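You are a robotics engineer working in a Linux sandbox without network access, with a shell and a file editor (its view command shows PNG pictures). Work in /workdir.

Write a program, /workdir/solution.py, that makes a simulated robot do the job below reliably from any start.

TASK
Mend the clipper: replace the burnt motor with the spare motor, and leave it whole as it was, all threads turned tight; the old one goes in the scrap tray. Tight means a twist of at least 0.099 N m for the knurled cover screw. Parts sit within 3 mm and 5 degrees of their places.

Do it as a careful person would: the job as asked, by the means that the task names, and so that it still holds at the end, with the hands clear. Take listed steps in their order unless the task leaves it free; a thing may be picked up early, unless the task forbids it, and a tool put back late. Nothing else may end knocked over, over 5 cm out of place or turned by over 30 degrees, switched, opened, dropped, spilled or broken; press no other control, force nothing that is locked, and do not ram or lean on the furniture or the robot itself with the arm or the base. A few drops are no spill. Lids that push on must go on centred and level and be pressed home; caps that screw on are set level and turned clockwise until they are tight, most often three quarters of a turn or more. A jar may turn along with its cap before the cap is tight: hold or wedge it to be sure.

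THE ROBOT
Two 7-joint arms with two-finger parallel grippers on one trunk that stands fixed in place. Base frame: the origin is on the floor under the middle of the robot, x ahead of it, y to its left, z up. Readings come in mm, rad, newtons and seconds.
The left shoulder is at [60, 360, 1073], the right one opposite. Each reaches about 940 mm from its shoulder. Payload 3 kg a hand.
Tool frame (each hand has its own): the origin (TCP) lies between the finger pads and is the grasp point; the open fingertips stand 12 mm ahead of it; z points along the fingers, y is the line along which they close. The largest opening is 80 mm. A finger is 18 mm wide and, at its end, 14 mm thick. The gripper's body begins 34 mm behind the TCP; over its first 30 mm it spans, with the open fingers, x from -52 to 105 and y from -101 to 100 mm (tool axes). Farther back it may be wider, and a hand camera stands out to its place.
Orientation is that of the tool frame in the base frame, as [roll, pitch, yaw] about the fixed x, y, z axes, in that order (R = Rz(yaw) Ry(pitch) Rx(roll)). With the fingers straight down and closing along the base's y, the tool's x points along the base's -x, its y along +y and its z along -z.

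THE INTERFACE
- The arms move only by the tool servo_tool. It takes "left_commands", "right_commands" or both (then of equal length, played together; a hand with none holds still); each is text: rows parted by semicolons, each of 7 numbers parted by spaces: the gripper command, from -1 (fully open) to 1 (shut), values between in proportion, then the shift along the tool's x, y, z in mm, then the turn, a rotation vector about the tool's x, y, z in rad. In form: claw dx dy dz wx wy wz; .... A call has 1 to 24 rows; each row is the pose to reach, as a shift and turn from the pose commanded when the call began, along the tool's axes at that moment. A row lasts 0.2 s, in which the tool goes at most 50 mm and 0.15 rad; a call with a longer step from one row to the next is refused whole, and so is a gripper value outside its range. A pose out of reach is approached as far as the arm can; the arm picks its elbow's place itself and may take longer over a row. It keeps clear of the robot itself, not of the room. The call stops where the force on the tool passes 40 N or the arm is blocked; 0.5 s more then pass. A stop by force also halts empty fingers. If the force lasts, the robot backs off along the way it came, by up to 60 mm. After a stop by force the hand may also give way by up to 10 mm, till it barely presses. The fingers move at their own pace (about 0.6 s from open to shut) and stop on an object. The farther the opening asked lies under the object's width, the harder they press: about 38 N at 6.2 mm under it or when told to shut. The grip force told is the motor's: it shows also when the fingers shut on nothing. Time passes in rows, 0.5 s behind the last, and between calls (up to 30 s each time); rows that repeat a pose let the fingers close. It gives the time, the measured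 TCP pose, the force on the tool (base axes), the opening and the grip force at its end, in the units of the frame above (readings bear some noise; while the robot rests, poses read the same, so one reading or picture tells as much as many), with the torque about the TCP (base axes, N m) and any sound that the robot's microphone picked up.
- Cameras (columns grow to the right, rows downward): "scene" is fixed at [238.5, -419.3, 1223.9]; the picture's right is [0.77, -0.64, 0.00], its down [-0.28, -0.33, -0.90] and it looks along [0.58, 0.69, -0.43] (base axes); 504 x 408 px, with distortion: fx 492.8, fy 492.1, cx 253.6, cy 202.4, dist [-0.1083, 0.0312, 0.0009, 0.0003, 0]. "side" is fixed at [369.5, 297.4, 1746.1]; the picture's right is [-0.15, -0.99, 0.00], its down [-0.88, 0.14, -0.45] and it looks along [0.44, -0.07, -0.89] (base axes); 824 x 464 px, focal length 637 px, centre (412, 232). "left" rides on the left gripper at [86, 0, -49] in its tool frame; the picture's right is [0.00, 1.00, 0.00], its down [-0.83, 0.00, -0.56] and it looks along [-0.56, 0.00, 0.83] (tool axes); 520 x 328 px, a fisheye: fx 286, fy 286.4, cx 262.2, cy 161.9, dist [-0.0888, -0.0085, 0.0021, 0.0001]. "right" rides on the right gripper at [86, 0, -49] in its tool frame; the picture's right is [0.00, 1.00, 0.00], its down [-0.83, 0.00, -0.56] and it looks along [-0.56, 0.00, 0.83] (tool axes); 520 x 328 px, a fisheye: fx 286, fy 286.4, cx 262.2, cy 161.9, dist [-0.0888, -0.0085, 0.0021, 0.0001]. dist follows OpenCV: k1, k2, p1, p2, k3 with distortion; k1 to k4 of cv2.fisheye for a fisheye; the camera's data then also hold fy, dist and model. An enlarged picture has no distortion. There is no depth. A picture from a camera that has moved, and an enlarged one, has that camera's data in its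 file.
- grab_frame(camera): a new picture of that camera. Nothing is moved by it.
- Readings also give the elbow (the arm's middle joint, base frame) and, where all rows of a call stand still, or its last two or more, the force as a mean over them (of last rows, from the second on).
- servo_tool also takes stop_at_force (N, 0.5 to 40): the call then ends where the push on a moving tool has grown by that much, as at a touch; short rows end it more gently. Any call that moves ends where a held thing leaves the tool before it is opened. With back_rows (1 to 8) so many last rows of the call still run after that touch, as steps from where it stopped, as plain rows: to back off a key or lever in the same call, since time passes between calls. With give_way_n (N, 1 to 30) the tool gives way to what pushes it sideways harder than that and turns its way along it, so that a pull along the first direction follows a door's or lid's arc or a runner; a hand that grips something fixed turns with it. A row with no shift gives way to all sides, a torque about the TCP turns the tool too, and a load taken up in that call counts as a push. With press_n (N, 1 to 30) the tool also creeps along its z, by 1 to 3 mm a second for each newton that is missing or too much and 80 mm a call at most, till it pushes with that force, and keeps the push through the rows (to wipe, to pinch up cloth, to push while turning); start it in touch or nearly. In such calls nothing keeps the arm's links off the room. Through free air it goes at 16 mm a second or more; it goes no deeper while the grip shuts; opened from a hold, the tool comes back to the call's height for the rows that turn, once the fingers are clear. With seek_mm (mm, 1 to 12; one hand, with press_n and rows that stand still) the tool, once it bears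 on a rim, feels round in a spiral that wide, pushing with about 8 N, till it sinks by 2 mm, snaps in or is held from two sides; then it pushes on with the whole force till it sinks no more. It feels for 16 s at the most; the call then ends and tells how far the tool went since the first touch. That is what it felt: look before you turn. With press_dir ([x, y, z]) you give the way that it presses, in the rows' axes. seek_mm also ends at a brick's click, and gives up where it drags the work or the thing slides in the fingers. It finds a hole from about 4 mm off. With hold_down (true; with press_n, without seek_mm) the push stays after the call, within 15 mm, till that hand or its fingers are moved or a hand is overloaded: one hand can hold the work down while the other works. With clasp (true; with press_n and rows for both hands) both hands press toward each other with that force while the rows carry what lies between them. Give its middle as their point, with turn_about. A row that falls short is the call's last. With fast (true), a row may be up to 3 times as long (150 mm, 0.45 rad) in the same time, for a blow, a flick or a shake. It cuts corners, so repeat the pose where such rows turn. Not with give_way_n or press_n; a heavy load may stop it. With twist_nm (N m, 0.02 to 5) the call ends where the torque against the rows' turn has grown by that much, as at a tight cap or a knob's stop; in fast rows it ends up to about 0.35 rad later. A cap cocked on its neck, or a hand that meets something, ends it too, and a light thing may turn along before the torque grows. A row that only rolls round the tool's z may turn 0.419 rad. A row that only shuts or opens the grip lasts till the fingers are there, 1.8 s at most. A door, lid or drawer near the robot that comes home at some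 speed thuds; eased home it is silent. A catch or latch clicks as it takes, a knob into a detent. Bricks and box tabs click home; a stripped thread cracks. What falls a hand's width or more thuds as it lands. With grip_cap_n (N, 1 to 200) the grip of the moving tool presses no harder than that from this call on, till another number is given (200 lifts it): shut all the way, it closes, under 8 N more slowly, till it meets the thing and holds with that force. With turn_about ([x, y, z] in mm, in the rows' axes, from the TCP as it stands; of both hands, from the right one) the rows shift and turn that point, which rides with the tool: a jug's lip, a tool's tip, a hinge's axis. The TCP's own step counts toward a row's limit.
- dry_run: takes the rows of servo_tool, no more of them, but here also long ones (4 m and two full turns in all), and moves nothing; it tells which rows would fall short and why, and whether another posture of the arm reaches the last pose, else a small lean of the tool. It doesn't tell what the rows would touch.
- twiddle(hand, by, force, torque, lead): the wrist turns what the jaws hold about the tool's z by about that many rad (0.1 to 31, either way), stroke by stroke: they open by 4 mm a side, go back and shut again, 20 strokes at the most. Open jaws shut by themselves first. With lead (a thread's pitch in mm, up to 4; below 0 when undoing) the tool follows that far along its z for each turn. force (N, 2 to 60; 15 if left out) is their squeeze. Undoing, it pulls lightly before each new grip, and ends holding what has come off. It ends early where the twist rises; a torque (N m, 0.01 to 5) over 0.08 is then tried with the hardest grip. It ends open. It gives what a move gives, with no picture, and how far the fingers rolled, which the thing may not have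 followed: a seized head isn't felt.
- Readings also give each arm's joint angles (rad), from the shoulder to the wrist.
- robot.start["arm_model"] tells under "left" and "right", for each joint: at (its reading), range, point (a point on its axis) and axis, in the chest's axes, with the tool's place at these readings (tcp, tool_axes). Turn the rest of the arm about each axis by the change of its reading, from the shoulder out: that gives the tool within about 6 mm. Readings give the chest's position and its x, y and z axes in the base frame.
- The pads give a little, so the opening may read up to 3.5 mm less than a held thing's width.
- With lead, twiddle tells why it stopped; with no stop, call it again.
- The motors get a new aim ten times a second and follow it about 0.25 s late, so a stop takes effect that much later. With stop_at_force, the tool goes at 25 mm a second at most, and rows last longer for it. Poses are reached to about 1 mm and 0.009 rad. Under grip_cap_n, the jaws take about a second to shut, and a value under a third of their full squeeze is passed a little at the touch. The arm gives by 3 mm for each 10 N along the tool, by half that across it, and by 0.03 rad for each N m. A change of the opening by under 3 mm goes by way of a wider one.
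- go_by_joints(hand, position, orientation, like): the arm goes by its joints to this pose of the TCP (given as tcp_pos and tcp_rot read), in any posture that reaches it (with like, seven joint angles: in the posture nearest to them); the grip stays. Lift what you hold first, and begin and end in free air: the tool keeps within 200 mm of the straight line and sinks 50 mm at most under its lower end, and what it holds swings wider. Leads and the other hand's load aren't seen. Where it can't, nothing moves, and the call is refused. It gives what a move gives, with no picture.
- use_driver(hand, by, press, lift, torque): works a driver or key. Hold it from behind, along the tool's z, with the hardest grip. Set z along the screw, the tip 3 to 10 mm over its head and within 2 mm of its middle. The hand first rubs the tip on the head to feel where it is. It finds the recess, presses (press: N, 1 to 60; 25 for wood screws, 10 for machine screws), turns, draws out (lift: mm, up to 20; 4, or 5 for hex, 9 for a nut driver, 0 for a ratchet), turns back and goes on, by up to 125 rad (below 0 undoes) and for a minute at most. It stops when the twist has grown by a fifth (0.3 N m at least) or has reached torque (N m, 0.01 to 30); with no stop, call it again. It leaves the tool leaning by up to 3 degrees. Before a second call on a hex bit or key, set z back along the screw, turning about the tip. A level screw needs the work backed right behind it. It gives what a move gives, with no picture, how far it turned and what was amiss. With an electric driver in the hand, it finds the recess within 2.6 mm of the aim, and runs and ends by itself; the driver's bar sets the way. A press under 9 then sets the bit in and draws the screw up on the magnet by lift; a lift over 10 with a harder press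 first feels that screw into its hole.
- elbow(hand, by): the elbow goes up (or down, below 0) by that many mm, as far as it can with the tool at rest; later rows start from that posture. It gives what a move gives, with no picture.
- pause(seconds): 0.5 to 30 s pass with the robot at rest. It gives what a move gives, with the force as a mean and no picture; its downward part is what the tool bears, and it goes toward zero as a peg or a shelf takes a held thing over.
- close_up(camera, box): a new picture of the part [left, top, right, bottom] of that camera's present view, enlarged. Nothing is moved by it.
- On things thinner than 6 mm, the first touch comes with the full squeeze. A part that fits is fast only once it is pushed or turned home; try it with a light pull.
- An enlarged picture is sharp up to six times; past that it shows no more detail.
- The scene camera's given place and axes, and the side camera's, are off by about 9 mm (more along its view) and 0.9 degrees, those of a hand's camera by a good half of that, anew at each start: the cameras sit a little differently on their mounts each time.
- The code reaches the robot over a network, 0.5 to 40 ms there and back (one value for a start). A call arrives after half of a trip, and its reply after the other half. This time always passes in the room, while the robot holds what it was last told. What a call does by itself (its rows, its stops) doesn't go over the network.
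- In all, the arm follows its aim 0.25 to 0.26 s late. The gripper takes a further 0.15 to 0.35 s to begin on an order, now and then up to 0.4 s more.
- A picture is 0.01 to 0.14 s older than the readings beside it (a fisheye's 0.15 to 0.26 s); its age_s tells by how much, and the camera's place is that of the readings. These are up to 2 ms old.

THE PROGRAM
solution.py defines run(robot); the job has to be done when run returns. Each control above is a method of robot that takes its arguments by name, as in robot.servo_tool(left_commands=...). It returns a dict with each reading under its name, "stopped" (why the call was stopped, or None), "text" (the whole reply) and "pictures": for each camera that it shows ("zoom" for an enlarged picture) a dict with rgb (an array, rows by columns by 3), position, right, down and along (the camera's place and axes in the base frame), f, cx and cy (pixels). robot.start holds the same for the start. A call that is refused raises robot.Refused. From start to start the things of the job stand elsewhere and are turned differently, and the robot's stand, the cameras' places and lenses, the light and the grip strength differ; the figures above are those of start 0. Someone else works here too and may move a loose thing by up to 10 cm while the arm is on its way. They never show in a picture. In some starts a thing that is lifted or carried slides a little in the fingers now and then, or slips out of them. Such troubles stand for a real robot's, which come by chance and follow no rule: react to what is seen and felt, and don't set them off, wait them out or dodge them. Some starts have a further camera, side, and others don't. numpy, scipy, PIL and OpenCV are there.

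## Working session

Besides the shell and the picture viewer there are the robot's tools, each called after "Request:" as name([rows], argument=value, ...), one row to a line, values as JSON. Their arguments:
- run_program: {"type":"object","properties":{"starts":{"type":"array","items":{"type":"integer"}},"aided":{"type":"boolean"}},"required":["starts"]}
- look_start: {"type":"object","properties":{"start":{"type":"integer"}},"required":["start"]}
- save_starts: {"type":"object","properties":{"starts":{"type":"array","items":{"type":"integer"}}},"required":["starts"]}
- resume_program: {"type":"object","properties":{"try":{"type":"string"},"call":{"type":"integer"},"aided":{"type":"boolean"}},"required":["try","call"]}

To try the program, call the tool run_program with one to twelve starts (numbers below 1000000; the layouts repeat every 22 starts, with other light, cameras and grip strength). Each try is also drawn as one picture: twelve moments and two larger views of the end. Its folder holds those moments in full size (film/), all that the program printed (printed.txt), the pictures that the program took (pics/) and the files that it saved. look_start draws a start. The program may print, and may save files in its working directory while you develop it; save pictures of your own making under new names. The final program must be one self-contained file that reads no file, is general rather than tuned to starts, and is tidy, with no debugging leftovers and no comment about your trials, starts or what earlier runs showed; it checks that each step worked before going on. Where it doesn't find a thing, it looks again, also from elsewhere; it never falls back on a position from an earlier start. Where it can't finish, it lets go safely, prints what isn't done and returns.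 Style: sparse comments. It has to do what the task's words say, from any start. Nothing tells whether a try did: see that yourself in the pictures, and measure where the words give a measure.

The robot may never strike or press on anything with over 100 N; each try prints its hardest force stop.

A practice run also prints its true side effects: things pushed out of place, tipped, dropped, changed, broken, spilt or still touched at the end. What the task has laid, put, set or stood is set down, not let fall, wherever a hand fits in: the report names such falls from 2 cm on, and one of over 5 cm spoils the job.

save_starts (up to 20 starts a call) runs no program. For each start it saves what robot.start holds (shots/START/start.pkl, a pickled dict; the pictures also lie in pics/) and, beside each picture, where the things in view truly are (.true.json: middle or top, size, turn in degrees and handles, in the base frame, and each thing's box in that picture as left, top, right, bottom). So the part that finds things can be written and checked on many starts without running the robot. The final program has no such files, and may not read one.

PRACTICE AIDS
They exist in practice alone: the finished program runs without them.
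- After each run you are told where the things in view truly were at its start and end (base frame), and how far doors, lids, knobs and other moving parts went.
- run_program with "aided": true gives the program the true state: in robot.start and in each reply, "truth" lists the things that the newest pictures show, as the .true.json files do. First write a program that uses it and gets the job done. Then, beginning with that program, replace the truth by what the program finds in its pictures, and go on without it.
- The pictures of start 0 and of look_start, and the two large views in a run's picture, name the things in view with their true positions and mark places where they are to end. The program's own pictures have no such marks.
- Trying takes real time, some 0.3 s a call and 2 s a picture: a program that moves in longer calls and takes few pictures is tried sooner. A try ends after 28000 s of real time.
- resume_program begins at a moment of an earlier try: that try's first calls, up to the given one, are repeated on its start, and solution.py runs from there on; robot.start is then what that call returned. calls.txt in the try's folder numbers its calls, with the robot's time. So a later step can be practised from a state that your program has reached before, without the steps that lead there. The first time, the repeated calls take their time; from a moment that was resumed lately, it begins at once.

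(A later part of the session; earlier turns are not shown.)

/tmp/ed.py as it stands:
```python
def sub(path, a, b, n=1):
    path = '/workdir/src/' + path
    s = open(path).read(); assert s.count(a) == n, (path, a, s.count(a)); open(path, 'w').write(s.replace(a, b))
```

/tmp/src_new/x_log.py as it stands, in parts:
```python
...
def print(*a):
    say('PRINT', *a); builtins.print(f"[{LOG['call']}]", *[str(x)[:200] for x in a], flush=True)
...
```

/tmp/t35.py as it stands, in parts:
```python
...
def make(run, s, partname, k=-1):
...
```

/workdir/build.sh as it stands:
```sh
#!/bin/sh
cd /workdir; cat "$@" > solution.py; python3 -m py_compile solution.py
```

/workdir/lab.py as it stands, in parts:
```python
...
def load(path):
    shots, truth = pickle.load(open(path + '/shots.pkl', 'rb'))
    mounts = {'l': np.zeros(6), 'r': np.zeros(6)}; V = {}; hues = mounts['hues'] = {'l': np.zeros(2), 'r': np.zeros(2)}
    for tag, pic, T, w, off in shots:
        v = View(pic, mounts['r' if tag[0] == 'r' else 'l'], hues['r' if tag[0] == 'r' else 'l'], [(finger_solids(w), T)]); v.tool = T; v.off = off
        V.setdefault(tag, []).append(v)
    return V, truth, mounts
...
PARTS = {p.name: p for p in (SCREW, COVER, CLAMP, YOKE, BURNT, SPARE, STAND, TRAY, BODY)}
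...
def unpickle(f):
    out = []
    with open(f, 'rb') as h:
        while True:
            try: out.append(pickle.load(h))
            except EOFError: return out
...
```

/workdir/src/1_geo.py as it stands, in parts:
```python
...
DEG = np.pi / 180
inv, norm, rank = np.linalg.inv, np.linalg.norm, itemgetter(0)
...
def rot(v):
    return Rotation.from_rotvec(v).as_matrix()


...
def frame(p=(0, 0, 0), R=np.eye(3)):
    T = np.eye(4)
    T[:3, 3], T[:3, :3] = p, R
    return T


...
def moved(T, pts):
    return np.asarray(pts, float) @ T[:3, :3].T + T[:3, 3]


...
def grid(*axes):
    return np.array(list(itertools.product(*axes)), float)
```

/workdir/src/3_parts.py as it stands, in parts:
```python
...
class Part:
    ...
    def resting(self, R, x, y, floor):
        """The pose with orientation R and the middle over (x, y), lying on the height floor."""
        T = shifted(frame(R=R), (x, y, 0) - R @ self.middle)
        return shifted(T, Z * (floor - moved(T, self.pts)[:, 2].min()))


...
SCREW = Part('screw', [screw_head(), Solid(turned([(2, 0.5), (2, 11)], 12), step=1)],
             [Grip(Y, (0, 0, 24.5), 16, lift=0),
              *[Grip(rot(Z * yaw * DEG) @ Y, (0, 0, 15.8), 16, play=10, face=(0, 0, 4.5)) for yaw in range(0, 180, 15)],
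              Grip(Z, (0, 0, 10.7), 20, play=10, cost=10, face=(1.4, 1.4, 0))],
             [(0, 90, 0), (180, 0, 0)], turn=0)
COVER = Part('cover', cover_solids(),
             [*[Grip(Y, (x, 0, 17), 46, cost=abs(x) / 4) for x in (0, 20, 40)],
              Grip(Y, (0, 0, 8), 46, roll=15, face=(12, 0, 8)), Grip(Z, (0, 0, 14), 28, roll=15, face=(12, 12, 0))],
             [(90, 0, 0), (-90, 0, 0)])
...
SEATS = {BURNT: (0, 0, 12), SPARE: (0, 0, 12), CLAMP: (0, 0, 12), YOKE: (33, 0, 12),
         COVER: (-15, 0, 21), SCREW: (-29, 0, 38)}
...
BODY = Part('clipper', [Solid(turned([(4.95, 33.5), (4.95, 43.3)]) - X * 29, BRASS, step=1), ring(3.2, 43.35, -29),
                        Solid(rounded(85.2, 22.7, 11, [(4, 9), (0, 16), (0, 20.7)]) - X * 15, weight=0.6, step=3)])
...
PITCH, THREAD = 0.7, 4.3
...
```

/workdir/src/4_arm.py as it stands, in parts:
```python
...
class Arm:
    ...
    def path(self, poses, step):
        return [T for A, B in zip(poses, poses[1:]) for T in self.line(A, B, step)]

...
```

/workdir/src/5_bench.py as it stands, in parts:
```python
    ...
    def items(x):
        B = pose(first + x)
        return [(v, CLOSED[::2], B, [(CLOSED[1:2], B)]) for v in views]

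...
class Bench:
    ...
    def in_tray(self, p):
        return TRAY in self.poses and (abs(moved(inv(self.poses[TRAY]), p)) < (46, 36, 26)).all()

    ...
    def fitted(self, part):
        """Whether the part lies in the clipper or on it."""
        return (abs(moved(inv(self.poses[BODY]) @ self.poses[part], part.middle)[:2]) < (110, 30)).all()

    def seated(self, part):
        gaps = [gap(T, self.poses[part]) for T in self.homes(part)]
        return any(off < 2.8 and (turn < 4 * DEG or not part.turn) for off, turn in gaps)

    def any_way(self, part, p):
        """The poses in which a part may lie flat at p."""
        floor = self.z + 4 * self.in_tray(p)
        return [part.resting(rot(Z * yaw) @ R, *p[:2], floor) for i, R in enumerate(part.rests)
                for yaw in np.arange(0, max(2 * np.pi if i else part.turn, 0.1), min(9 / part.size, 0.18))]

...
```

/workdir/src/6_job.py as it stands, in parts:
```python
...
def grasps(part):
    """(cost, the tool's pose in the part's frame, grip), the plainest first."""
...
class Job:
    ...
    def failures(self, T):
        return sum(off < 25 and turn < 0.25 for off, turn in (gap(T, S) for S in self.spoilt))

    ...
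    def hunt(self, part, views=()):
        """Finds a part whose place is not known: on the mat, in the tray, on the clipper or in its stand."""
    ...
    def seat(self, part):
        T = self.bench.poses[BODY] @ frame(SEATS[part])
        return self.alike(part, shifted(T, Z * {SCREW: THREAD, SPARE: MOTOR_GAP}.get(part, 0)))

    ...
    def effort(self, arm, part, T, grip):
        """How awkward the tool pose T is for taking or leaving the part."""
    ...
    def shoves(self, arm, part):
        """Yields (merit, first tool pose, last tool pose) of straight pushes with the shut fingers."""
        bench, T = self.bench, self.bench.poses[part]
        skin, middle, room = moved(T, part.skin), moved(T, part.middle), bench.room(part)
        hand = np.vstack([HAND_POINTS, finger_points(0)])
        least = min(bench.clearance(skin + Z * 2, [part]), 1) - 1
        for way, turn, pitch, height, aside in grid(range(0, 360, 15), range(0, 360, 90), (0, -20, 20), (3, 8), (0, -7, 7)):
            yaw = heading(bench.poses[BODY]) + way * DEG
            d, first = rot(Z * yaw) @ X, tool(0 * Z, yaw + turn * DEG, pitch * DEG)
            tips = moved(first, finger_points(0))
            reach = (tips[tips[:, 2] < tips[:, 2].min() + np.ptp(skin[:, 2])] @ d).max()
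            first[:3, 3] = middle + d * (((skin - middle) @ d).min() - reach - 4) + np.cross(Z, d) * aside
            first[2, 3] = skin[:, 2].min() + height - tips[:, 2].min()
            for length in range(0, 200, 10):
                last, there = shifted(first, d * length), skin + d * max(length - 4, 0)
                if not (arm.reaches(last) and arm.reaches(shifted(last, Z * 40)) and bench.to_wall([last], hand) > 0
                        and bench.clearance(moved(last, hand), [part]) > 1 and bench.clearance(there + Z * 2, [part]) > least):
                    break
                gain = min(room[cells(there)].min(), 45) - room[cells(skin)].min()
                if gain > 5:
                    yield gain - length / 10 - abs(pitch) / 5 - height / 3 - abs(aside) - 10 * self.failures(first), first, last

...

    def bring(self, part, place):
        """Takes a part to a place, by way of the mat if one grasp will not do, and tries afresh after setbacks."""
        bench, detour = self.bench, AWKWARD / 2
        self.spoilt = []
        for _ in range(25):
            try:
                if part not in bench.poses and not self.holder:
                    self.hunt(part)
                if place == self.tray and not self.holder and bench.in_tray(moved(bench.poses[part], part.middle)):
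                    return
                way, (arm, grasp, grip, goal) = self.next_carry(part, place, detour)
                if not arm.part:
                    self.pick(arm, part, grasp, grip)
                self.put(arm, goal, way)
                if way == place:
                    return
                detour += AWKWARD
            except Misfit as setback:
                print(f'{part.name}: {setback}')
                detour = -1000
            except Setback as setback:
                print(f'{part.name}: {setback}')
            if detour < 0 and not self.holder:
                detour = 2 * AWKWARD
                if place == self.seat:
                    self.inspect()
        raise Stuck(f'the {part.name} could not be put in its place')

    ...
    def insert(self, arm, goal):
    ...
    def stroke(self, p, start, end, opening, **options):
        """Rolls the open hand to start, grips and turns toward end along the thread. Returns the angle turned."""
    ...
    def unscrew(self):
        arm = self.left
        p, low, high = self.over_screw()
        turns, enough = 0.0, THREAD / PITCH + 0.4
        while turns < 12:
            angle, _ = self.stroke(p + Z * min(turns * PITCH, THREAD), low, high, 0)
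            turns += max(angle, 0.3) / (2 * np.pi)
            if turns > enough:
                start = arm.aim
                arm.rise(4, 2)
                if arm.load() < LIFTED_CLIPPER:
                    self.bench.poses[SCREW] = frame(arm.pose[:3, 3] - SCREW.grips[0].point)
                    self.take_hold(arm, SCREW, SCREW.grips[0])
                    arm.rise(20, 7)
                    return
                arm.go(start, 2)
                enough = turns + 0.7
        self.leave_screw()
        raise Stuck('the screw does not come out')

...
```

```bash
cd /workdir; ./lg 036 104 130 240 200 | grep -v "see check\|spots"; echo; ./lg 036 92 480 530 200 | grep "plan\|put\|PRINT\|holds"
```

```text
[135 252] see identify screw 0.88 at [596.62 249.46 752.2] yaw -91.0 tilt 180.0 true [597.0, 250.0, 752.0] -95.0 tilt 180 pic 135
[135 252] FOUND [-144.86 6.53 10.2] [596.62 249.46 752.2] -91 180 true [597.0, 250.0, 752.0] -95.0 tilt 180
[135 252] PRINT screw: it slipped from the fingers
[135 252] plan screw none
[135 252] plan screw 388: left grasp [2.5 4.33 3.8] lean 21 yaw 30 goal [488.88 -5.01 764.04] -90 spare 171 hand 16
[135 252] pick left screw
[139 266] see recheck screw 0.93 at [596.6 249.66 752.2] yaw -90.7 tilt 180.0 true [597.0, 250.0, 752.0] -95.0 tilt 180 pic 139
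[146 273] holds w 14.3 grip 46.3 at [592.8 247.2 760.]
[147 274] put screw between tcp [483.78 -7.5 762.9]
[150 283] ! left [482.9 -7.9 762.4] w 14.3 touch 
[154 287] hunt screw
[160 296] see identify screw 0.87 at [479.72 -5.02 752.2] yaw 80.9 tilt 180.0 true [480.0, -5.0, 752.0] -95.0 tilt 180 pic 160
[160 296] PRINT screw: it has to be taken again
[160 296] plan screw none
[160 296] plan screw 259: left grasp [-0. -4.1 4.52] lean 47 yaw -90 goal [484.98 -14.86 757.06] -0 spare 101 hand 10
[160 296] pick left screw
[163 311] see recheck screw 0.86 at [479.95 -4.96 752.2] yaw 81.0 tilt 180.0 true [480.0, -5.0, 752.0] -95.0 tilt 180 pic 163
[173 321] holds w 14.1 grip 46.2 at [476.2 -4.3 758.6]
[174 322] put screw between tcp [484.99 -9.17 759.15]
[178 331] ! left [485.6 -9.4 758.9] w 14.0 touch 
[182 335] hunt screw
[189 347] see identify screw 0.77 at [483.99 -9.46 749.85] yaw 86.6 tilt 90.0 true [484.0, -9.0, 750.0] 178.0 tilt 90 pic 189
[189 347] PRINT screw: it has to be taken again
[189 347] plan screw none
[189 347] plan screw 169: left grasp [-6. 0. 15.8] lean 0 yaw -0 goal [495.7 -5.02 749.85] 180 spare 233 hand 35
[189 347] pick left screw
[192 356] see recheck screw 0.89 at [484.27 -9.09 749.85] yaw 87.6 tilt 90.0 true [484.0, -9.0, 750.0] 178.0 tilt 90 pic 192
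[200 364] holds w 14.5 grip 46.0 at [484.9 -3.3 755.7]
[201 366] put screw between tcp [479.9 -4.99 755.7]
[204 373] ! left [479.3 -7.3 755.2] w 14.5 touch 
[208 377] hunt screw
[214 385] see identify screw 0.85 at [485.02 -7.26 749.85] yaw 179.3 tilt 90.0 true [485.0, -7.0, 750.0] -90.0 tilt 90 pic 214
[214 385] PRINT screw: it has to be taken again
[214 385] plan screw none
[214 385] plan screw 172: left grasp [-6. 0. 15.8] lean 0 yaw -0 goal [495.7 -5.02 749.85] 180 spare 233 hand 35
[214 385] pick left screw
[217 396] see recheck screw 0.90 at [484.96 -7.18 749.85] yaw -180.0 tilt 90.0 true [485.0, -7.0, 750.0] -90.0 tilt 90 pic 217
[223 402] holds w 14.4 grip 46.4 at [479.8 -6.7 754.5]
[224 404] put screw between tcp [479.9 -4.99 754.5]
[227 409] ! left [479.7 -4.1 754.5] w 14.4 touch 
[231 413] hunt screw
[237 420] see identify screw 0.85 at [483.94 -4.55 749.85] yaw 179.6 tilt 90.0 true [484.0, -4.0, 750.0] -90.0 tilt 90 pic 237
[237 420] PRINT screw: it has to be taken again
[237 420] plan screw none
[237 420] plan screw 172: left grasp [-6. 0. 15.8] lean 0 yaw -0 goal [495.7 -5.02 749.85] 180 spare 233 hand 35
[237 420] pick left screw
[240 430] see recheck screw 0.90 at [483.84 -4.94 749.85] yaw -179.9 tilt 90.0 true [484.0, -4.0, 750.0] -90.0 tilt 90 pic 240

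[484 826] PRINT screw: it slipped from the fingers
[484 826] plan screw none
[484 826] plan screw 180: left grasp [-6. 0. 10.7] lean 0 yaw -90 goal [585.7 -4.95 749.73] 0 spare 160 hand 18
[492 869] holds w 19.9 grip 40.1 at [572.4 156.4 755.4]
[493 870] put screw between tcp [575. -5. 755.4]
[506 893] PRINT screw: it has to be taken again
[506 893] plan screw 71: left grasp [-9.19 0. 23.51] lean 50 yaw -60 goal [690.5 134.04 784.18] -60 spare 213 hand 14
[506 893] plan screw 171: left grasp [-6. 0. 15.8] lean 0 yaw 0 goal [600.7 10.05 749.73] 0 spare 160 hand 24
[515 909] holds w 14.3 grip 40.1 at [564. -3.7 759.3]
[516 910] put screw seat tcp [685.65 142.35 808.06]
```

```bash
cd /workdir && ls runs/036_start104/pics | head -8; cat > /tmp/t54.py <<'E'
from lab import *
import types
robot = types.SimpleNamespace(start=pickle.load(open('/workdir/shots/0/start.pkl', 'rb')))
seen=set()
for d in sorted(glob.glob('runs/03[56]_start*')):
    z, P, card, mat = pickle.load(open(d + '/bench.pkl', 'rb'))
    key = tuple((P['clipper'][:2,3]/10).round())
    if key in seen: continue
    seen.add(key)
    j = Job(robot); b = j.bench; b.z, b.card, b.mat = z, card, mat
    b.poses = {PARTS[n]: T for n, T in P.items() if n in ('clipper', 'screw stand', 'scrap tray')}; B = b.poses[BODY]; b.wall = B[0, 3] + 250
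    b.poses[COVER] = B @ frame(SEATS[COVER])
    G = [(c, g, grip) for c, g, grip in grasps(SCREW) if grip.play > 5 and abs(grip.axis[1] - 1) < 1e-6 and g[2, 2] < -0.45]
    print(d, B[:2,3].round(), len(G))
    for place in (j.seat, j.stand):
        ok = [(c, g, grip) for c, g, grip in G if -0.8 < g[2,2] and any(j.effort(j.left, SCREW, goal @ g, grip) < np.inf for _, goal in place(SCREW))]
        leans = sorted({round(np.degrees(np.arccos(-g[2,2]))) * int(np.sign(g[2,0])) for _, g, _ in ok})
        row = ''
        for x in (B[0,3] - 100,):
            for y in (0, 300):
                row += f' y{y}:'
                for yaw in range(0, 360, 30):
                    T = SCREW.resting(rot(Z * yaw * DEG) @ rot(Y * np.pi / 2), x, y, z)
                    n = max(sum(j.effort(j.left, SCREW, T @ frame(R=rot(Z * s)) @ g, grip) < np.inf for c, g, grip in ok) for s in (0, np.pi))
                    row += f' {n}'
        print('  ', place.__name__, leans, row, flush=True)
E
timeout 570 ./py /tmp/t54.py
```

```text
000_left.json
000_left.png
000_right.json
000_right.png
000_scene.json
000_scene.png
000_side.json
000_side.png
runs/035_start110 [790. 205.] 626
   seat [-60, -50, -40, 40, 50, 60]  y0: 0 0 3 3 1 4 4 4 4 0 0 0 y300: 0 0 0 4 1 1 3 4 4 0 0 0
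   stand [-40, 40, 50, 60]  y0: 0 0 0 0 0 0 0 0 0 0 0 0 y300: 0 0 0 0 0 0 0 0 0 0 0 0
runs/035_start111 [790. 154.] 626
   seat [-60, -50, -40, 40, 50, 60]  y0: 0 0 3 3 1 4 4 4 4 0 0 0 y300: 2 0 4 4 1 1 3 4 4 0 3 1
   stand [-40, 40, 50]  y0: 0 0 0 0 0 0 0 0 0 0 0 0 y300: 0 0 0 0 0 0 0 0 0 0 0 0
runs/035_start112 [690. 105.] 626
   seat [-60, -50, -40, 40, 50, 60]  y0: 1 1 2 0 1 3 4 4 4 2 1 0 y300: 2 2 4 4 2 1 2 3 4 3 3 2
   stand [-40, 40, 50]  y0: 0 0 0 0 0 0 0 0 0 0 0 0 y300: 0 0 0 0 0 0 0 0 0 0 0 0
runs/035_start113 [740.  55.] 626
   seat [-60, -50, -40, 40, 50, 60]  y0: 0 0 0 0 1 3 4 4 4 1 0 0 y300: 3 3 4 4 1 1 2 4 4 4 3 2
   stand [-40, 40, 50]  y0: 0 0 0 0 0 0 0 0 0 0 0 0 y300: 0 0 0 0 0 0 0 0 0 0 0 0
runs/035_start123 [690.  55.] 626
   seat [-60, -50, -40, 40, 50, 60]  y0: 0 0 0 0 1 3 4 4 4 2 0 0 y300: 3 2 4 4 2 1 2 3 4 3 3 2
   stand [-40, 40, 50]  y0: 0 0 0 0 0 0 0 0 0 0 0 0 y300: 0 0 0 0 0 0 0 0 0 0 0 0
runs/035_start124 [690. 105.] 626
   seat [-60, -50, -40, 40, 50, 60]  y0: 1 1 2 0 1 3 4 4 4 2 1 0 y300: 2 2 3 4 2 1 2 3 4 3 3 2
   stand [-40, 40, 50]  y0: 0 0 0 0 0 0 0 0 0 0 0 0 y300: 0 0 0 0 0 0 0 0 0 0 0 0
runs/035_start125 [740. 105.] 626
   seat [-60, -50, -40, 40, 50, 60]  y0: 0 1 2 0 1 3 4 4 4 1 0 0 y300: 2 3 4 4 1 1 2 4 4 4 3 2
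   stand [-40, 40, 50]  y0: 0 0 0 0 0 0 0 0 0 0 0 0 y300: 0 0 0 0 0 0 0 0 0 0 0 0
runs/035_start126 [590. 105.] 626
   seat [-60, -50, -40, 40, 50, 60]  y0: 1 1 2 0 1 2 4 4 3 3 3 0 y300: 2 3 4 4 3 0 0 2 4 3 3 3
   stand [-40, 40, 50]  y0: 0 0 0 0 0 0 0 0 0 0 0 0 y300: 0 0 0 0 0 0 0 0 0 0 0 0
runs/035_start127 [840. 205.] 626
   seat [-60, -50, -40, 40, 50, 60]  y0: 0 0 1 3 1 4 4 4 3 0 0 0 y300: 0 0 0 4 1 1 3 4 4 0 0 0
   stand [-40, 40, 50]  y0: 0 0 0 0 0 0 0 0 0 0 0 0 y300: 0 0 0 0 0 0 0 0 0 0 0 0
runs/036_start95 [790. 104.] 626
   seat [-60, -50, -40, 40, 50, 60]  y0: 0 0 2 0 1 4 4 4 4 0 0 0 y300: 1 2 3 4 1 1 3 4 4 4 3 1
   stand [-40, 40, 50]  y0: 0 0 0 0 0 0 0 0 0 0 0 0 y300: 0 0 0 0 0 0 0 0 0 0 0 0
runs/036_start97 [790. 105.] 626
   seat [-60, -50, -40, 40, 50, 60]  y0: 0 0 2 0 1 4 4 4 4 0 0 0 y300: 1 2 4 4 1 1 3 4 4 4 3 1
   stand [-40, 40, 50]  y0: 0 0 0 0 0 0 0 0 0 0 0 0 y300: 0 0 0 0 0 0 0 0 0 0 0 0
```

```bash
cd /workdir && ls runs/036_start104/pics | sed -n 9,12p; python3 -c "
from PIL import Image
import glob
fs=[sorted(glob.glob(f'runs/036_start{s}/pics/00[1-4]_zoom.png'))[0] for s in (104,101)]
ims=[Image.open(f) for f in fs]; print([i.size for i in ims])
W=sum(i.width for i in ims); o=Image.new('RGB',(W,ims[0].height)); x=0
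for i in ims: o.paste(i,(x,0)); x+=i.width
o=o.resize((int(W*1.3),int(o.height*1.3)),Image.LANCZOS); o.save('v/a.png')"
```

```text
001_zoom.json
001_zoom.png
006_left.json
006_left.png
[(504, 408), (504, 408)]
```

View /workdir/v/a.png

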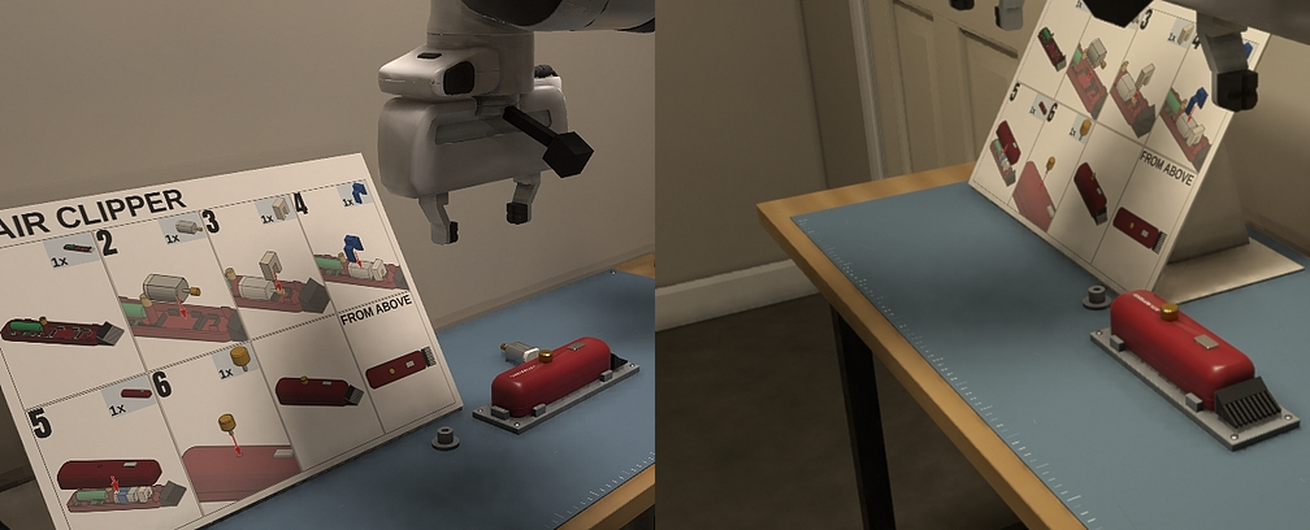

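```bash
cd /workdir && grep -h "PUSHED" runs/036_start*/log.txt | cut -c1-200; echo; ./lg 036 96 283 330 180 | grep -v "spots\|plan.*none"; echo; ./lg 036 96 660 702 180 | grep -v "spots\|plan.*none"; echo; ./lg 036 101 120 146 180
```

```text
[ 270  520] PUSHED yoke [-333.7  -86.9   12. ] aim [-343.36  -84.31   12.  ] now [-338.03  -85.51   12.  ] true [607.0, 444.0, 754.0] -100.0 tilt 0
[ 233  421] PUSHED clamp [-194.31  -21.48   15.85] aim [-252.26   -5.95   15.85] now [-253.37   -7.12   15.85] true [684.0, 358.0, 758.0] -103.0 tilt 0
[ 469  770] PUSHED screw [-149.79   36.39    7.85] aim [-152.38   46.05    7.85] now [-151.51   42.45    7.85] true [733.0, 255.0, 750.0] 15.0 tilt 90
[ 416  729] PUSHED clamp [ -28.41 -115.07    6.6 ] aim [-38.41 -97.75   6.6 ] now [ -36.98 -100.73    6.6 ] true [689.0, 140.0, 749.0] 61.0 tilt 90
[ 554  930] PUSHED screw [-129.15   -0.42    7.85] aim [-129.15   -0.42    7.85] now [-129.21   -0.37    7.85] true [789.0, 234.0, 750.0] -149.0 tilt 90
[ 285  561] PUSHED yoke [-137.75   16.98    6.  ] aim [-137.75   16.98    6.  ] now [-137.81   16.86    6.  ] true [807.0, 243.0, 748.0] 18.0 tilt 90
[ 674 1291] PUSHED screw [-153.75   14.87   10.2 ] aim [-134.43    9.7    10.2 ] now [-149.83   11.81    7.85] true [802.0, 254.0, 750.0] 145.0 tilt 90
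[ 434  755] PUSHED screw [-135.47    5.73   10.2 ] aim [-135.47    5.73   10.2 ] now [-135.24    5.61   10.2 ] true [697.0, 239.0, 752.0] 149.0 tilt 0

[285 561] see identify yoke 0.87 at [807.21 243.2 748.09] yaw -176.1 tilt 90.0 true [807.0, 243.0, 748.0] 18.0 tilt 90 pic 285
[285 561] PUSHED yoke [-137.75 16.98 6.] aim [-137.75 16.98 6.] now [-137.81 16.86 6.] true [807.0, 243.0, 748.0] 18.0 tilt 90
[285 561] PRINT yoke: it slipped from the fingers
[285 561] shove yoke
[289 581] ! left [832.7 229.1 766.7] w 0.2 touch 
[290 582] hunt yoke
[296 592] see identify yoke 0.91 at [807.38 243.19 748.09] yaw -176.1 tilt 90.0 true [807.0, 243.0, 748.0] 18.0 tilt 90 pic 296
[296 592] PRINT yoke: it had to be pushed clear
[296 592] shove yoke
[298 606] ! left [832.6 229. 766.9] w 0.0 touch 
[299 608] hunt yoke
[305 617] see identify yoke 0.90 at [807.41 243.21 748.09] yaw -176.1 tilt 90.0 true [807.0, 243.0, 748.0] 18.0 tilt 90 pic 305
[305 617] PRINT yoke: it had to be pushed clear
[305 617] shove yoke
[308 636] ! left [832.1 229.5 765.7] w 0.0 touch 
[309 637] hunt yoke
[315 646] see identify yoke 0.83 at [807.36 243.05 748.09] yaw -176.1 tilt 90.0 true [807.0, 243.0, 748.0] 18.0 tilt 90 pic 315
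[315 646] PRINT yoke: it had to be pushed clear
[315 646] shove yoke
[320 671] hunt yoke
[326 680] see identify yoke 0.91 at [762.26 261.14 748.09] yaw 149.6 tilt 90.0 true [762.0, 261.0, 748.0] -31.0 tilt 90 pic 326
[326 680] PRINT yoke: it had to be pushed clear
[326 680] plan yoke 135: left grasp [11.82 0. 15.08] lean 34 yaw 30 goal [687.45 59.32 746.4] 30 spare 22 hand 13
[326 680] pick left yoke
[329 692] see recheck yoke 0.92 at [762.23 261.15 748.09] yaw -59.2 tilt 90.0 true [762.0, 261.0, 748.0] -31.0 tilt 90 pic 329

[663 1253] see identify screw 0.53 at [805.05 257.88 752.29] yaw -12.3 tilt 180.0 true [806.0, 264.0, 753.0] -124.0 tilt 118 pic 663
[663 1253] see tumbled screw 0.65 at [805.94 260.61 746.12] yaw -109.1 tilt 20.9 true [806.0, 264.0, 753.0] -124.0 tilt 118 pic 663
[663 1253] FOUND [-153.75 14.87 10.2] [805.05 257.88 752.29] -12 180 true [806.0, 264.0, 753.0] -124.0 tilt 118
[663 1253] shove screw
[668 1282] hunt screw
[674 1291] see identify screw 0.84 at [802. 253.96 749.94] yaw -125.0 tilt 90.0 true [802.0, 254.0, 750.0] 145.0 tilt 90 pic 674
[674 1291] PUSHED screw [-153.75 14.87 10.2] aim [-134.43 9.7 10.2] now [-149.83 11.81 7.85] true [802.0, 254.0, 750.0] 145.0 tilt 90
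[674 1291] PRINT screw: it slipped from the fingers
[674 1291] plan screw 248: left grasp [-12.69 2.84 10.7] lean 10 yaw -120 goal [689.28 34.67 749.94] 150 spare 93 hand 13
[674 1291] pick left screw
[677 1301] see recheck screw 0.87 at [802.26 254.03 749.94] yaw -124.9 tilt 90.0 true [802.0, 254.0, 750.0] 145.0 tilt 90 pic 677
[683 1309] hunt screw
[689 1318] see identify screw 0.84 at [805.21 256.89 749.94] yaw -125.0 tilt 90.0 true [806.0, 257.0, 750.0] 145.0 tilt 90 pic 689
[689 1318] PRINT screw: the fingers did not close on it as they should
[689 1318] shove screw
[695 1335] hunt screw
[701 1344] see identify screw 0.81 at [819.54 248.29 749.94] yaw -124.8 tilt 90.0 true [820.0, 248.0, 750.0] -35.0 tilt 90 pic 701
[701 1344] PRINT screw: it had to be pushed clear
[701 1344] shove screw
[701 1344] PRINT set the screw in: no way to carry the screw was found
[702 1352] PRINT Not done: set the screw in; tighten the screw; see that the burnt motor is in the scrap tray
[702 1352] end

[130 235] load -0.04
[131 236] holds w 14.7 grip 47.9 at [689.9 84.3 813.3]
[132 237] plan screw 3: left grasp [0. 0. 24.5] lean 0 yaw -5 goal [700.09 229.81 748.] -75 spare 142 hand 10
[133 241] DROP screw [-163.54 9.8 38.5]
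[136 245] hunt screw
[145 256] see identify screw 0.82 at [696.32 190.3 749.85] yaw -92.6 tilt 90.0 true [696.0, 190.0, 750.0] -2.0 tilt 90 pic 145
[145 256] FOUND [-135.38 5.93 7.85] [696.32 190.3 749.85] -93 90 true [696.0, 190.0, 750.0] -2.0 tilt 90
[145 256] PRINT screw: it slipped from the fingers
[145 256] plan screw none
[145 256] plan screw none
[145 256] shove screw
[145 256] PRINT put the screw in its stand: no way to carry the screw was found
[146 268] PRINT Not done: put the screw in its stand; take off the cover; look into the clipper; take out the clamp; take out the yoke; put the burnt motor in the scrap tray; fit t
[146 268] end
```

```bash
cd /workdir && ./lg 036 97 535 615 190 | grep -v "spots\|plan.*none"; echo;  ./lg 036 103 190 240 190 | grep -v "spots\|plan.*none"; echo; grep -n "FOUND" runs/036_start*/log.txt | cut -c9-170
```

```text
[540 970] see identify screw 0.93 at [790.69 133.51 794.98] yaw -87.5 tilt 0.0 true [790.0, 133.0, 795.0] -39.0 tilt 0 pic 540
[540 970] FOUND [-28.44 -0.04 53.] [790.69 133.51 794.98] -88 0 true [790.0, 133.0, 795.0] -39.0 tilt 0
[540 970] PRINT screw: it slipped from the fingers
[540 970] plan screw 0: left grasp [0. 0. 24.5] lean 0 yaw -60 goal [790.73 134.06 784.28] -90 spare 35 hand 28
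[540 970] pick left screw
[543 975] see recheck screw 0.91 at [790.53 133.64 794.98] yaw -87.9 tilt 0.0 true [790.0, 133.0, 795.0] -39.0 tilt 0 pic 543
[548 982] holds w 14.7 grip 38.0 at [790. 134. 809.]
[551 986] load 2.43
[561 998] load 2.32
[571 1011] load 2.15
[581 1023] load 2.11
[591 1036] load 2.00
[594 1040] PRINT screw: it does not come off the clipper
[594 1040] plan screw 0: left grasp [0. 0. 24.5] lean 0 yaw -60 goal [790.73 134.06 784.28] -90 spare 35 hand 28
[594 1040] pick left screw
[597 1043] see recheck screw 0.94 at [790.33 134.11 795.98] yaw -88.1 tilt 0.0 true [790.0, 134.0, 795.0] -43.0 tilt 0 pic 597
[601 1049] holds w 15.0 grip 38.2 at [790.3 134. 808.7]
[604 1053] load 2.17
[614 1065] load 2.42

[196 420] see identify screw 0.46 at [745.96 213.16 752.29] yaw -2.4 tilt 0.0 true [746.0, 216.0, 760.0] 76.0 tilt 0 pic 196
[196 420] see tumbled screw 0.89 at [746.11 215.9 760.88] yaw 59.3 tilt 1.1 true [746.0, 216.0, 760.0] 76.0 tilt 0 pic 196
[196 420] FOUND [-111.07 6.39 18.78] [746.11 215.9 760.88] 59 1 true [746.0, 216.0, 760.0] 76.0 tilt 0
[196 420] PRINT screw: it slipped from the fingers
[196 420] plan screw 74: left grasp [4.54 1.22 17.51] lean 20 yaw -1 goal [750.19 279.66 748.09] 164 spare 31 hand 7
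[196 420] plan screw 463: left grasp [4.54 1.22 17.51] lean 19 yaw -106 goal [634.86 -5.15 741.63] 59 spare 89 hand 19
[196 420] pick left screw
[200 459] see recheck screw 0.92 at [745.82 216.18 760.88] yaw 60.0 tilt 1.1 true [746.0, 216.0, 760.0] 76.0 tilt 0 pic 200
[205 465] holds w 15.0 grip 38.0 at [747.2 220.7 768.1]
[206 466] put screw stand tcp [745.66 279.78 766.07]
[208 473] ! left [745.5 279.4 797.5] w 0.1 the held thing left the tool; the commanded pose is now the measured one | heard thud 
[209 474] hunt screw
[218 486] see identify screw 0.89 at [783.77 296.63 752.29] yaw -27.4 tilt 180.0 true [784.0, 297.0, 752.0] 19.0 tilt 180 pic 218
[218 486] PRINT screw: it slipped from the fingers
[218 486] plan screw 484: left grasp [-2.01 0.54 3.98] lean 10 yaw -102 goal [635. -5. 762.99] -117 spare 122 hand 20
[218 486] pick left screw
[221 500] see recheck screw 0.92 at [784.18 296.6 752.29] yaw -26.3 tilt 180.0 true [784.0, 297.0, 752.0] 19.0 tilt 180 pic 221
[224 504] ! left [781.3 297.6 765.6] w 26.1 touch 
[225 505] hunt screw
[231 513] see identify screw 0.86 at [783.85 296.5 752.29] yaw -102.9 tilt 180.0 true [784.0, 297.0, 752.0] 19.0 tilt 180 pic 231
[231 513] PRINT screw: the fingers met something on their way down
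[231 513] plan screw 287: left grasp [0. 5.98 4.26] lean 29 yaw -120 goal [640.22 4.09 753.78] -30 spare 104 hand 5
[231 513] pick left screw
[233 525] ? left hand out of reach, approached as far as the arm can: row 2 (row 2: joint 6 at its end (1 is at the shoulder); short by 4.0 mm and 0.035 rad)
[235 526] see recheck screw 0.72 at [783.88 297.07 752.29] yaw -102.8 tilt 180.0 true [784.0, 297.0, 752.0] 19.0 tilt 180 pic 235

_start101/log.txt:31:[ 145  256] FOUND [-135.38    5.93    7.85] [696.32 190.3  749.85] -93 90 true [696.0, 190.0, 750.0] -2.0 tilt 90
_start103/log.txt:51:[ 196  420] FOUND [-111.07    6.39   18.78] [746.11 215.9  760.88] 59 1 true [746.0, 216.0, 760.0] 76.0 tilt 0
_start104/log.txt:31:[ 135  252] FOUND [-144.86    6.53   10.2 ] [596.62 249.46 752.2 ] -91 180 true [597.0, 250.0, 752.0] -95.0 tilt 180
_start89/log.txt:31:[ 137  261] FOUND [-157.66   -8.69    7.85] [781.98 312.57 749.72] -105 90 true [782.0, 313.0, 750.0] 164.0 tilt 90
_start90/log.txt:39:[ 161  312] FOUND [-34.19   0.33  58.07] [690.74 139.08 800.17] -8 0 true [691.0, 139.0, 800.0] 128.0 tilt 0
_start90/log.txt:77:[ 258  466] FOUND [-333.7  -86.9   12. ] [605.47 439.36 754.1 ] -90 0 true [605.0, 439.0, 754.0] -89.0 tilt 0
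_start90/log.txt:164:[ 456  800] FOUND [-93.21 -89.24  10.2 ] [601.87 196.76 752.3 ] -175 180 true [602.0, 196.0, 752.0] -6.0 tilt 180
_start91/log.txt:85:[ 311  721] FOUND [-127.02    2.97   10.2 ] [742.92 181.64 752.25] 140 180 true [744.0, 177.0, 749.0] 67.0 tilt 59
_start92/log.txt:31:[ 137  256] FOUND [-174.56   10.5    16.7 ] [700.29 279.47 758.58] -2 0 true [700.0, 279.0, 758.0] 105.0 tilt 0
_start92/log.txt:140:[ 405  709] FOUND [ 0.28 -0.02 27.85] [690.62 104.55 769.73] -89 0 true [691.0, 105.0, 771.0] -90.0 tilt 0
_start92/log.txt:173:[ 484  826] FOUND [ -51.59 -118.33    7.85] [572.06 156.08 749.73] -67 90 true [572.0, 156.0, 750.0] -157.0 tilt 90
_start93/log.txt:31:[ 141  259] FOUND [-156.13    8.61   10.2 ] [699.2  261.26 752.08] 1 0 true [699.0, 261.0, 752.0] 48.0 tilt 0
_start93/log.txt:60:[ 221  376] FOUND [-194.31  -21.48   15.85] [669.69 299.67 757.73] -91 0 true [669.0, 299.0, 758.0] -91.0 tilt 0
_start93/log.txt:160:[ 457  743] FOUND [-149.79   36.39    7.85] [727.62 253.87 749.73] -79 90 true [727.0, 254.0, 750.0] 11.0 tilt 90
_start95/log.txt:31:[ 149  272] FOUND [-153.19   10.25   10.2 ] [800.04 257.56 752.17] 3 0 true [800.0, 258.0, 752.0] 63.0 tilt 0
_start95/log.txt:130:[ 404  677] FOUND [ -28.41 -115.07    6.6 ] [675.25 131.22 748.57] -122 90 true [675.0, 131.0, 749.0] 9.0 tilt 90
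_start95/log.txt:181:[ 541  900] FOUND [-129.15   -0.42    7.85] [789.45 233.77 749.82] 122 90 true [789.0, 234.0, 750.0] -149.0 tilt 90
_start96/log.txt:46:[ 182  379] FOUND [-154.54   41.54    7.12] [831.19 259.52 749.21] 133 59 true [831.0, 259.0, 748.0] -91.0 tilt 59
_start96/log.txt:87:[ 276  533] FOUND [-137.75   16.98    6.  ] [807.33 243.14 748.09] -25 90 true [807.0, 243.0, 748.0] 18.0 tilt 90
_start96/log.txt:266:[ 663 1253] FOUND [-153.75   14.87   10.2 ] [805.05 257.88 752.29] -12 180 true [806.0, 264.0, 753.0] -124.0 tilt 118
_start97/log.txt:31:[ 134  253] FOUND [-146.9     8.88   10.2 ] [798.61 252.05 752.18] 1 0 true [798.0, 252.0, 752.0] 69.0 tilt 0
_start97/log.txt:75:[ 253  462] FOUND [-12.49  -3.77  44.1 ] [786.58 118.21 786.08] -80 4 true [786.0, 118.0, 786.0] -80.0 tilt 3
_start97/log.txt:197:[ 540  970] FOUND [-28.44  -0.04  53.  ] [790.69 133.51 794.98] -88 0 true [790.0, 133.0, 795.0] -39.0 tilt 0
_start98/log.txt:36:[ 134  271] FOUND [-63.7    2.94  58.8 ] [693.23 168.38 800.62] -6 1 true [693.0, 168.0, 800.0] 108.0 tilt 0
_start98/log.txt:121:[ 339  589] FOUND [-41.44   1.47  33.06] [692.07 144.68 774.88] -101 10 true [692.0, 145.0, 776.0] -99.0 tilt 10
_start98/log.txt:154:[ 421  725] FOUND [-135.47    5.73   10.2 ] [696.74 238.65 752.02] 0 0 true [697.0, 239.0, 752.0] 149.0 tilt 0
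```

```bash
cd /workdir && cat > /tmp/e1.py <<'E'
import sys; sys.path.insert(0,'/tmp')
from ed import sub
sub('6_job.py', '''                if part not in bench.poses and not self.holder:
                    self.hunt(part)
                if place == self.tray and not self.holder and bench.in_tray(moved(bench.poses[part], part.middle)):
                    return
''', '''                if not self.holder:
                    if part not in bench.poses:
                        self.hunt(part)
                    if self.may_stay(part, place):
                        return
                    if bench.threaded(part):
                        self.unscrew()
''')
sub('6_job.py', '''    def bring(self, part, place):
''', '''    def may_stay(self, part, place):
        """Whether a part on its way to a place has come to lie there, or somewhere that does as well."""
        bench = self.bench
        if place == self.tray:
            return bench.in_tray(moved(bench.poses[part], part.middle))
        return not bench.fitted(part) if place == self.stand else bench.threaded(part)

    def bring(self, part, place):
''')
sub('5_bench.py', '''    def any_way(self, part, p):
''', '''    def threaded(self, part):
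        return part is SCREW and self.fitted(part) and self.seated(part)

    def any_way(self, part, p):
''')
sub('6_job.py', '''        turns, enough = 0.0, THREAD / PITCH + 0.4
        while turns < 12:
            angle, _ = self.stroke(p + Z * min(turns * PITCH, THREAD), low, high, 0)
''', '''        depth = np.clip((self.seat(SCREW)[0][1] - self.bench.poses[SCREW])[2, 3], 0, THREAD)
        turns, enough = 0.0, depth / PITCH + 0.4
        while turns < 12:
            angle, _ = self.stroke(p + Z * min(turns * PITCH, depth), low, high, 0)
''')
sub('6_job.py', '''        for way, turn, pitch, height, aside in grid(range(0, 360, 15), range(0, 360, 90), (0, -20, 20), (3, 8), (0, -7, 7)):
''', '''        heights = np.arange(3, min(np.ptp(skin[:, 2]) - 2, 13), 4.5)
        for way, turn, pitch, height, aside in grid(range(0, 360, 15), range(0, 360, 90), range(-36, 37, 18), heights, (0, -7, 7)):
''')
sub('6_job.py', "abs(aside) - 10 * self.failures(first)", "abs(aside) - 25 * self.failures(first)")
E
python3 /tmp/e1.py
cat > /tmp/t53.py <<'E'
from lab import *
sys.path.insert(0,'/tmp')
import t35
for run, s, name, kk in ((36,101,'screw','identify'),(36,96,'screw','identify'),(34,92,'clamp','identify'),(34,96,'screw','identify'),(34,101,'screw','tumbled'),(34,103,'screw','tumbled')):
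    job = t35.make(run, s, name); b = job.bench; part = PARTS[name]; B = b.poses[BODY]
    b.poses[part] = T = [m for m in unpickle(f'runs/0{run}_start{s}/matches.pkl') if m['part'] == name and m['who'] == kk][-1]['T']
    t=time.time()
    print(s, name, moved(inv(B)@T, part.middle).round(), 'axis', (inv(B)@T)[:3,2].round(2), [moved(inv(B)@C, [[0, box[0][1], 0],[0, box[1][1], 0]]).round()[:,:2].tolist() for (box,), C in b.card])
    m, first, last = max(job.shoves(job.left, part), key=lambda f: f[0], default=(0, None, None))
    print('   shove', m, first is not None and ((inv(B)@first)[:3,3].round(), (inv(B)@last)[:3,3].round(), (inv(B)@first)[:3,2].round(2)), round(time.time()-t))
E
./py /tmp/t53.py
```

```text
101 screw [-135.    6.    8.] axis [ 1.   -0.04  0.  ] [[[-126.0, 34.0], [-557.0, 39.0]]]
   shove 17.4 (array([-135.,   26.,   26.]), array([-135.,  -74.,   26.]), array([ 0.  ,  0.31, -0.95])) 4
96 screw [-144.   29.    8.] axis [ 0.82 -0.57  0.  ] [[[-27.0, 51.0], [-457.0, 59.0]]]
   shove 0 False 5
92 clamp [-65.  59.   7.] axis [ 0.91 -0.42  0.  ] [[[-79.0, 58.0], [-511.0, 49.0]]]
   shove -7.1 (array([-104.,   42.,   22.]), array([80., 91., 22.]), array([-0.08,  0.3 , -0.95])) 3
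96 screw [-105.   42.   10.] axis [-0. -0. -1.] [[[-26.0, 51.0], [-455.0, 56.0]]]
   shove 0 False 2
101 screw [-121.   49.    7.] axis [ 0.05 -0.86  0.52] [[[-126.0, 32.0], [-562.0, 40.0]]]
   shove 0 False 3
103 screw [-112.    6.   19.] axis [-0.01  0.    1.  ] [[[-99.0, 53.0], [-532.0, 54.0]]]
   shove 25.5 (array([-119.,   29.,   28.]), array([-119.,  -71.,   28.]), array([ 0.,  0., -1.])) 4
```

```bash
cd /workdir; ./build.sh src/[0-9]_*.py src/x_log.py && timeout 550 python3 mock.py 17 2>&1 | tail -3; ./build.sh src/[0-9]_*.py src/x_log.py src/x_fall.py
```

```text
arc -70 70
The clipper is mended.
calls 237 time 428
```

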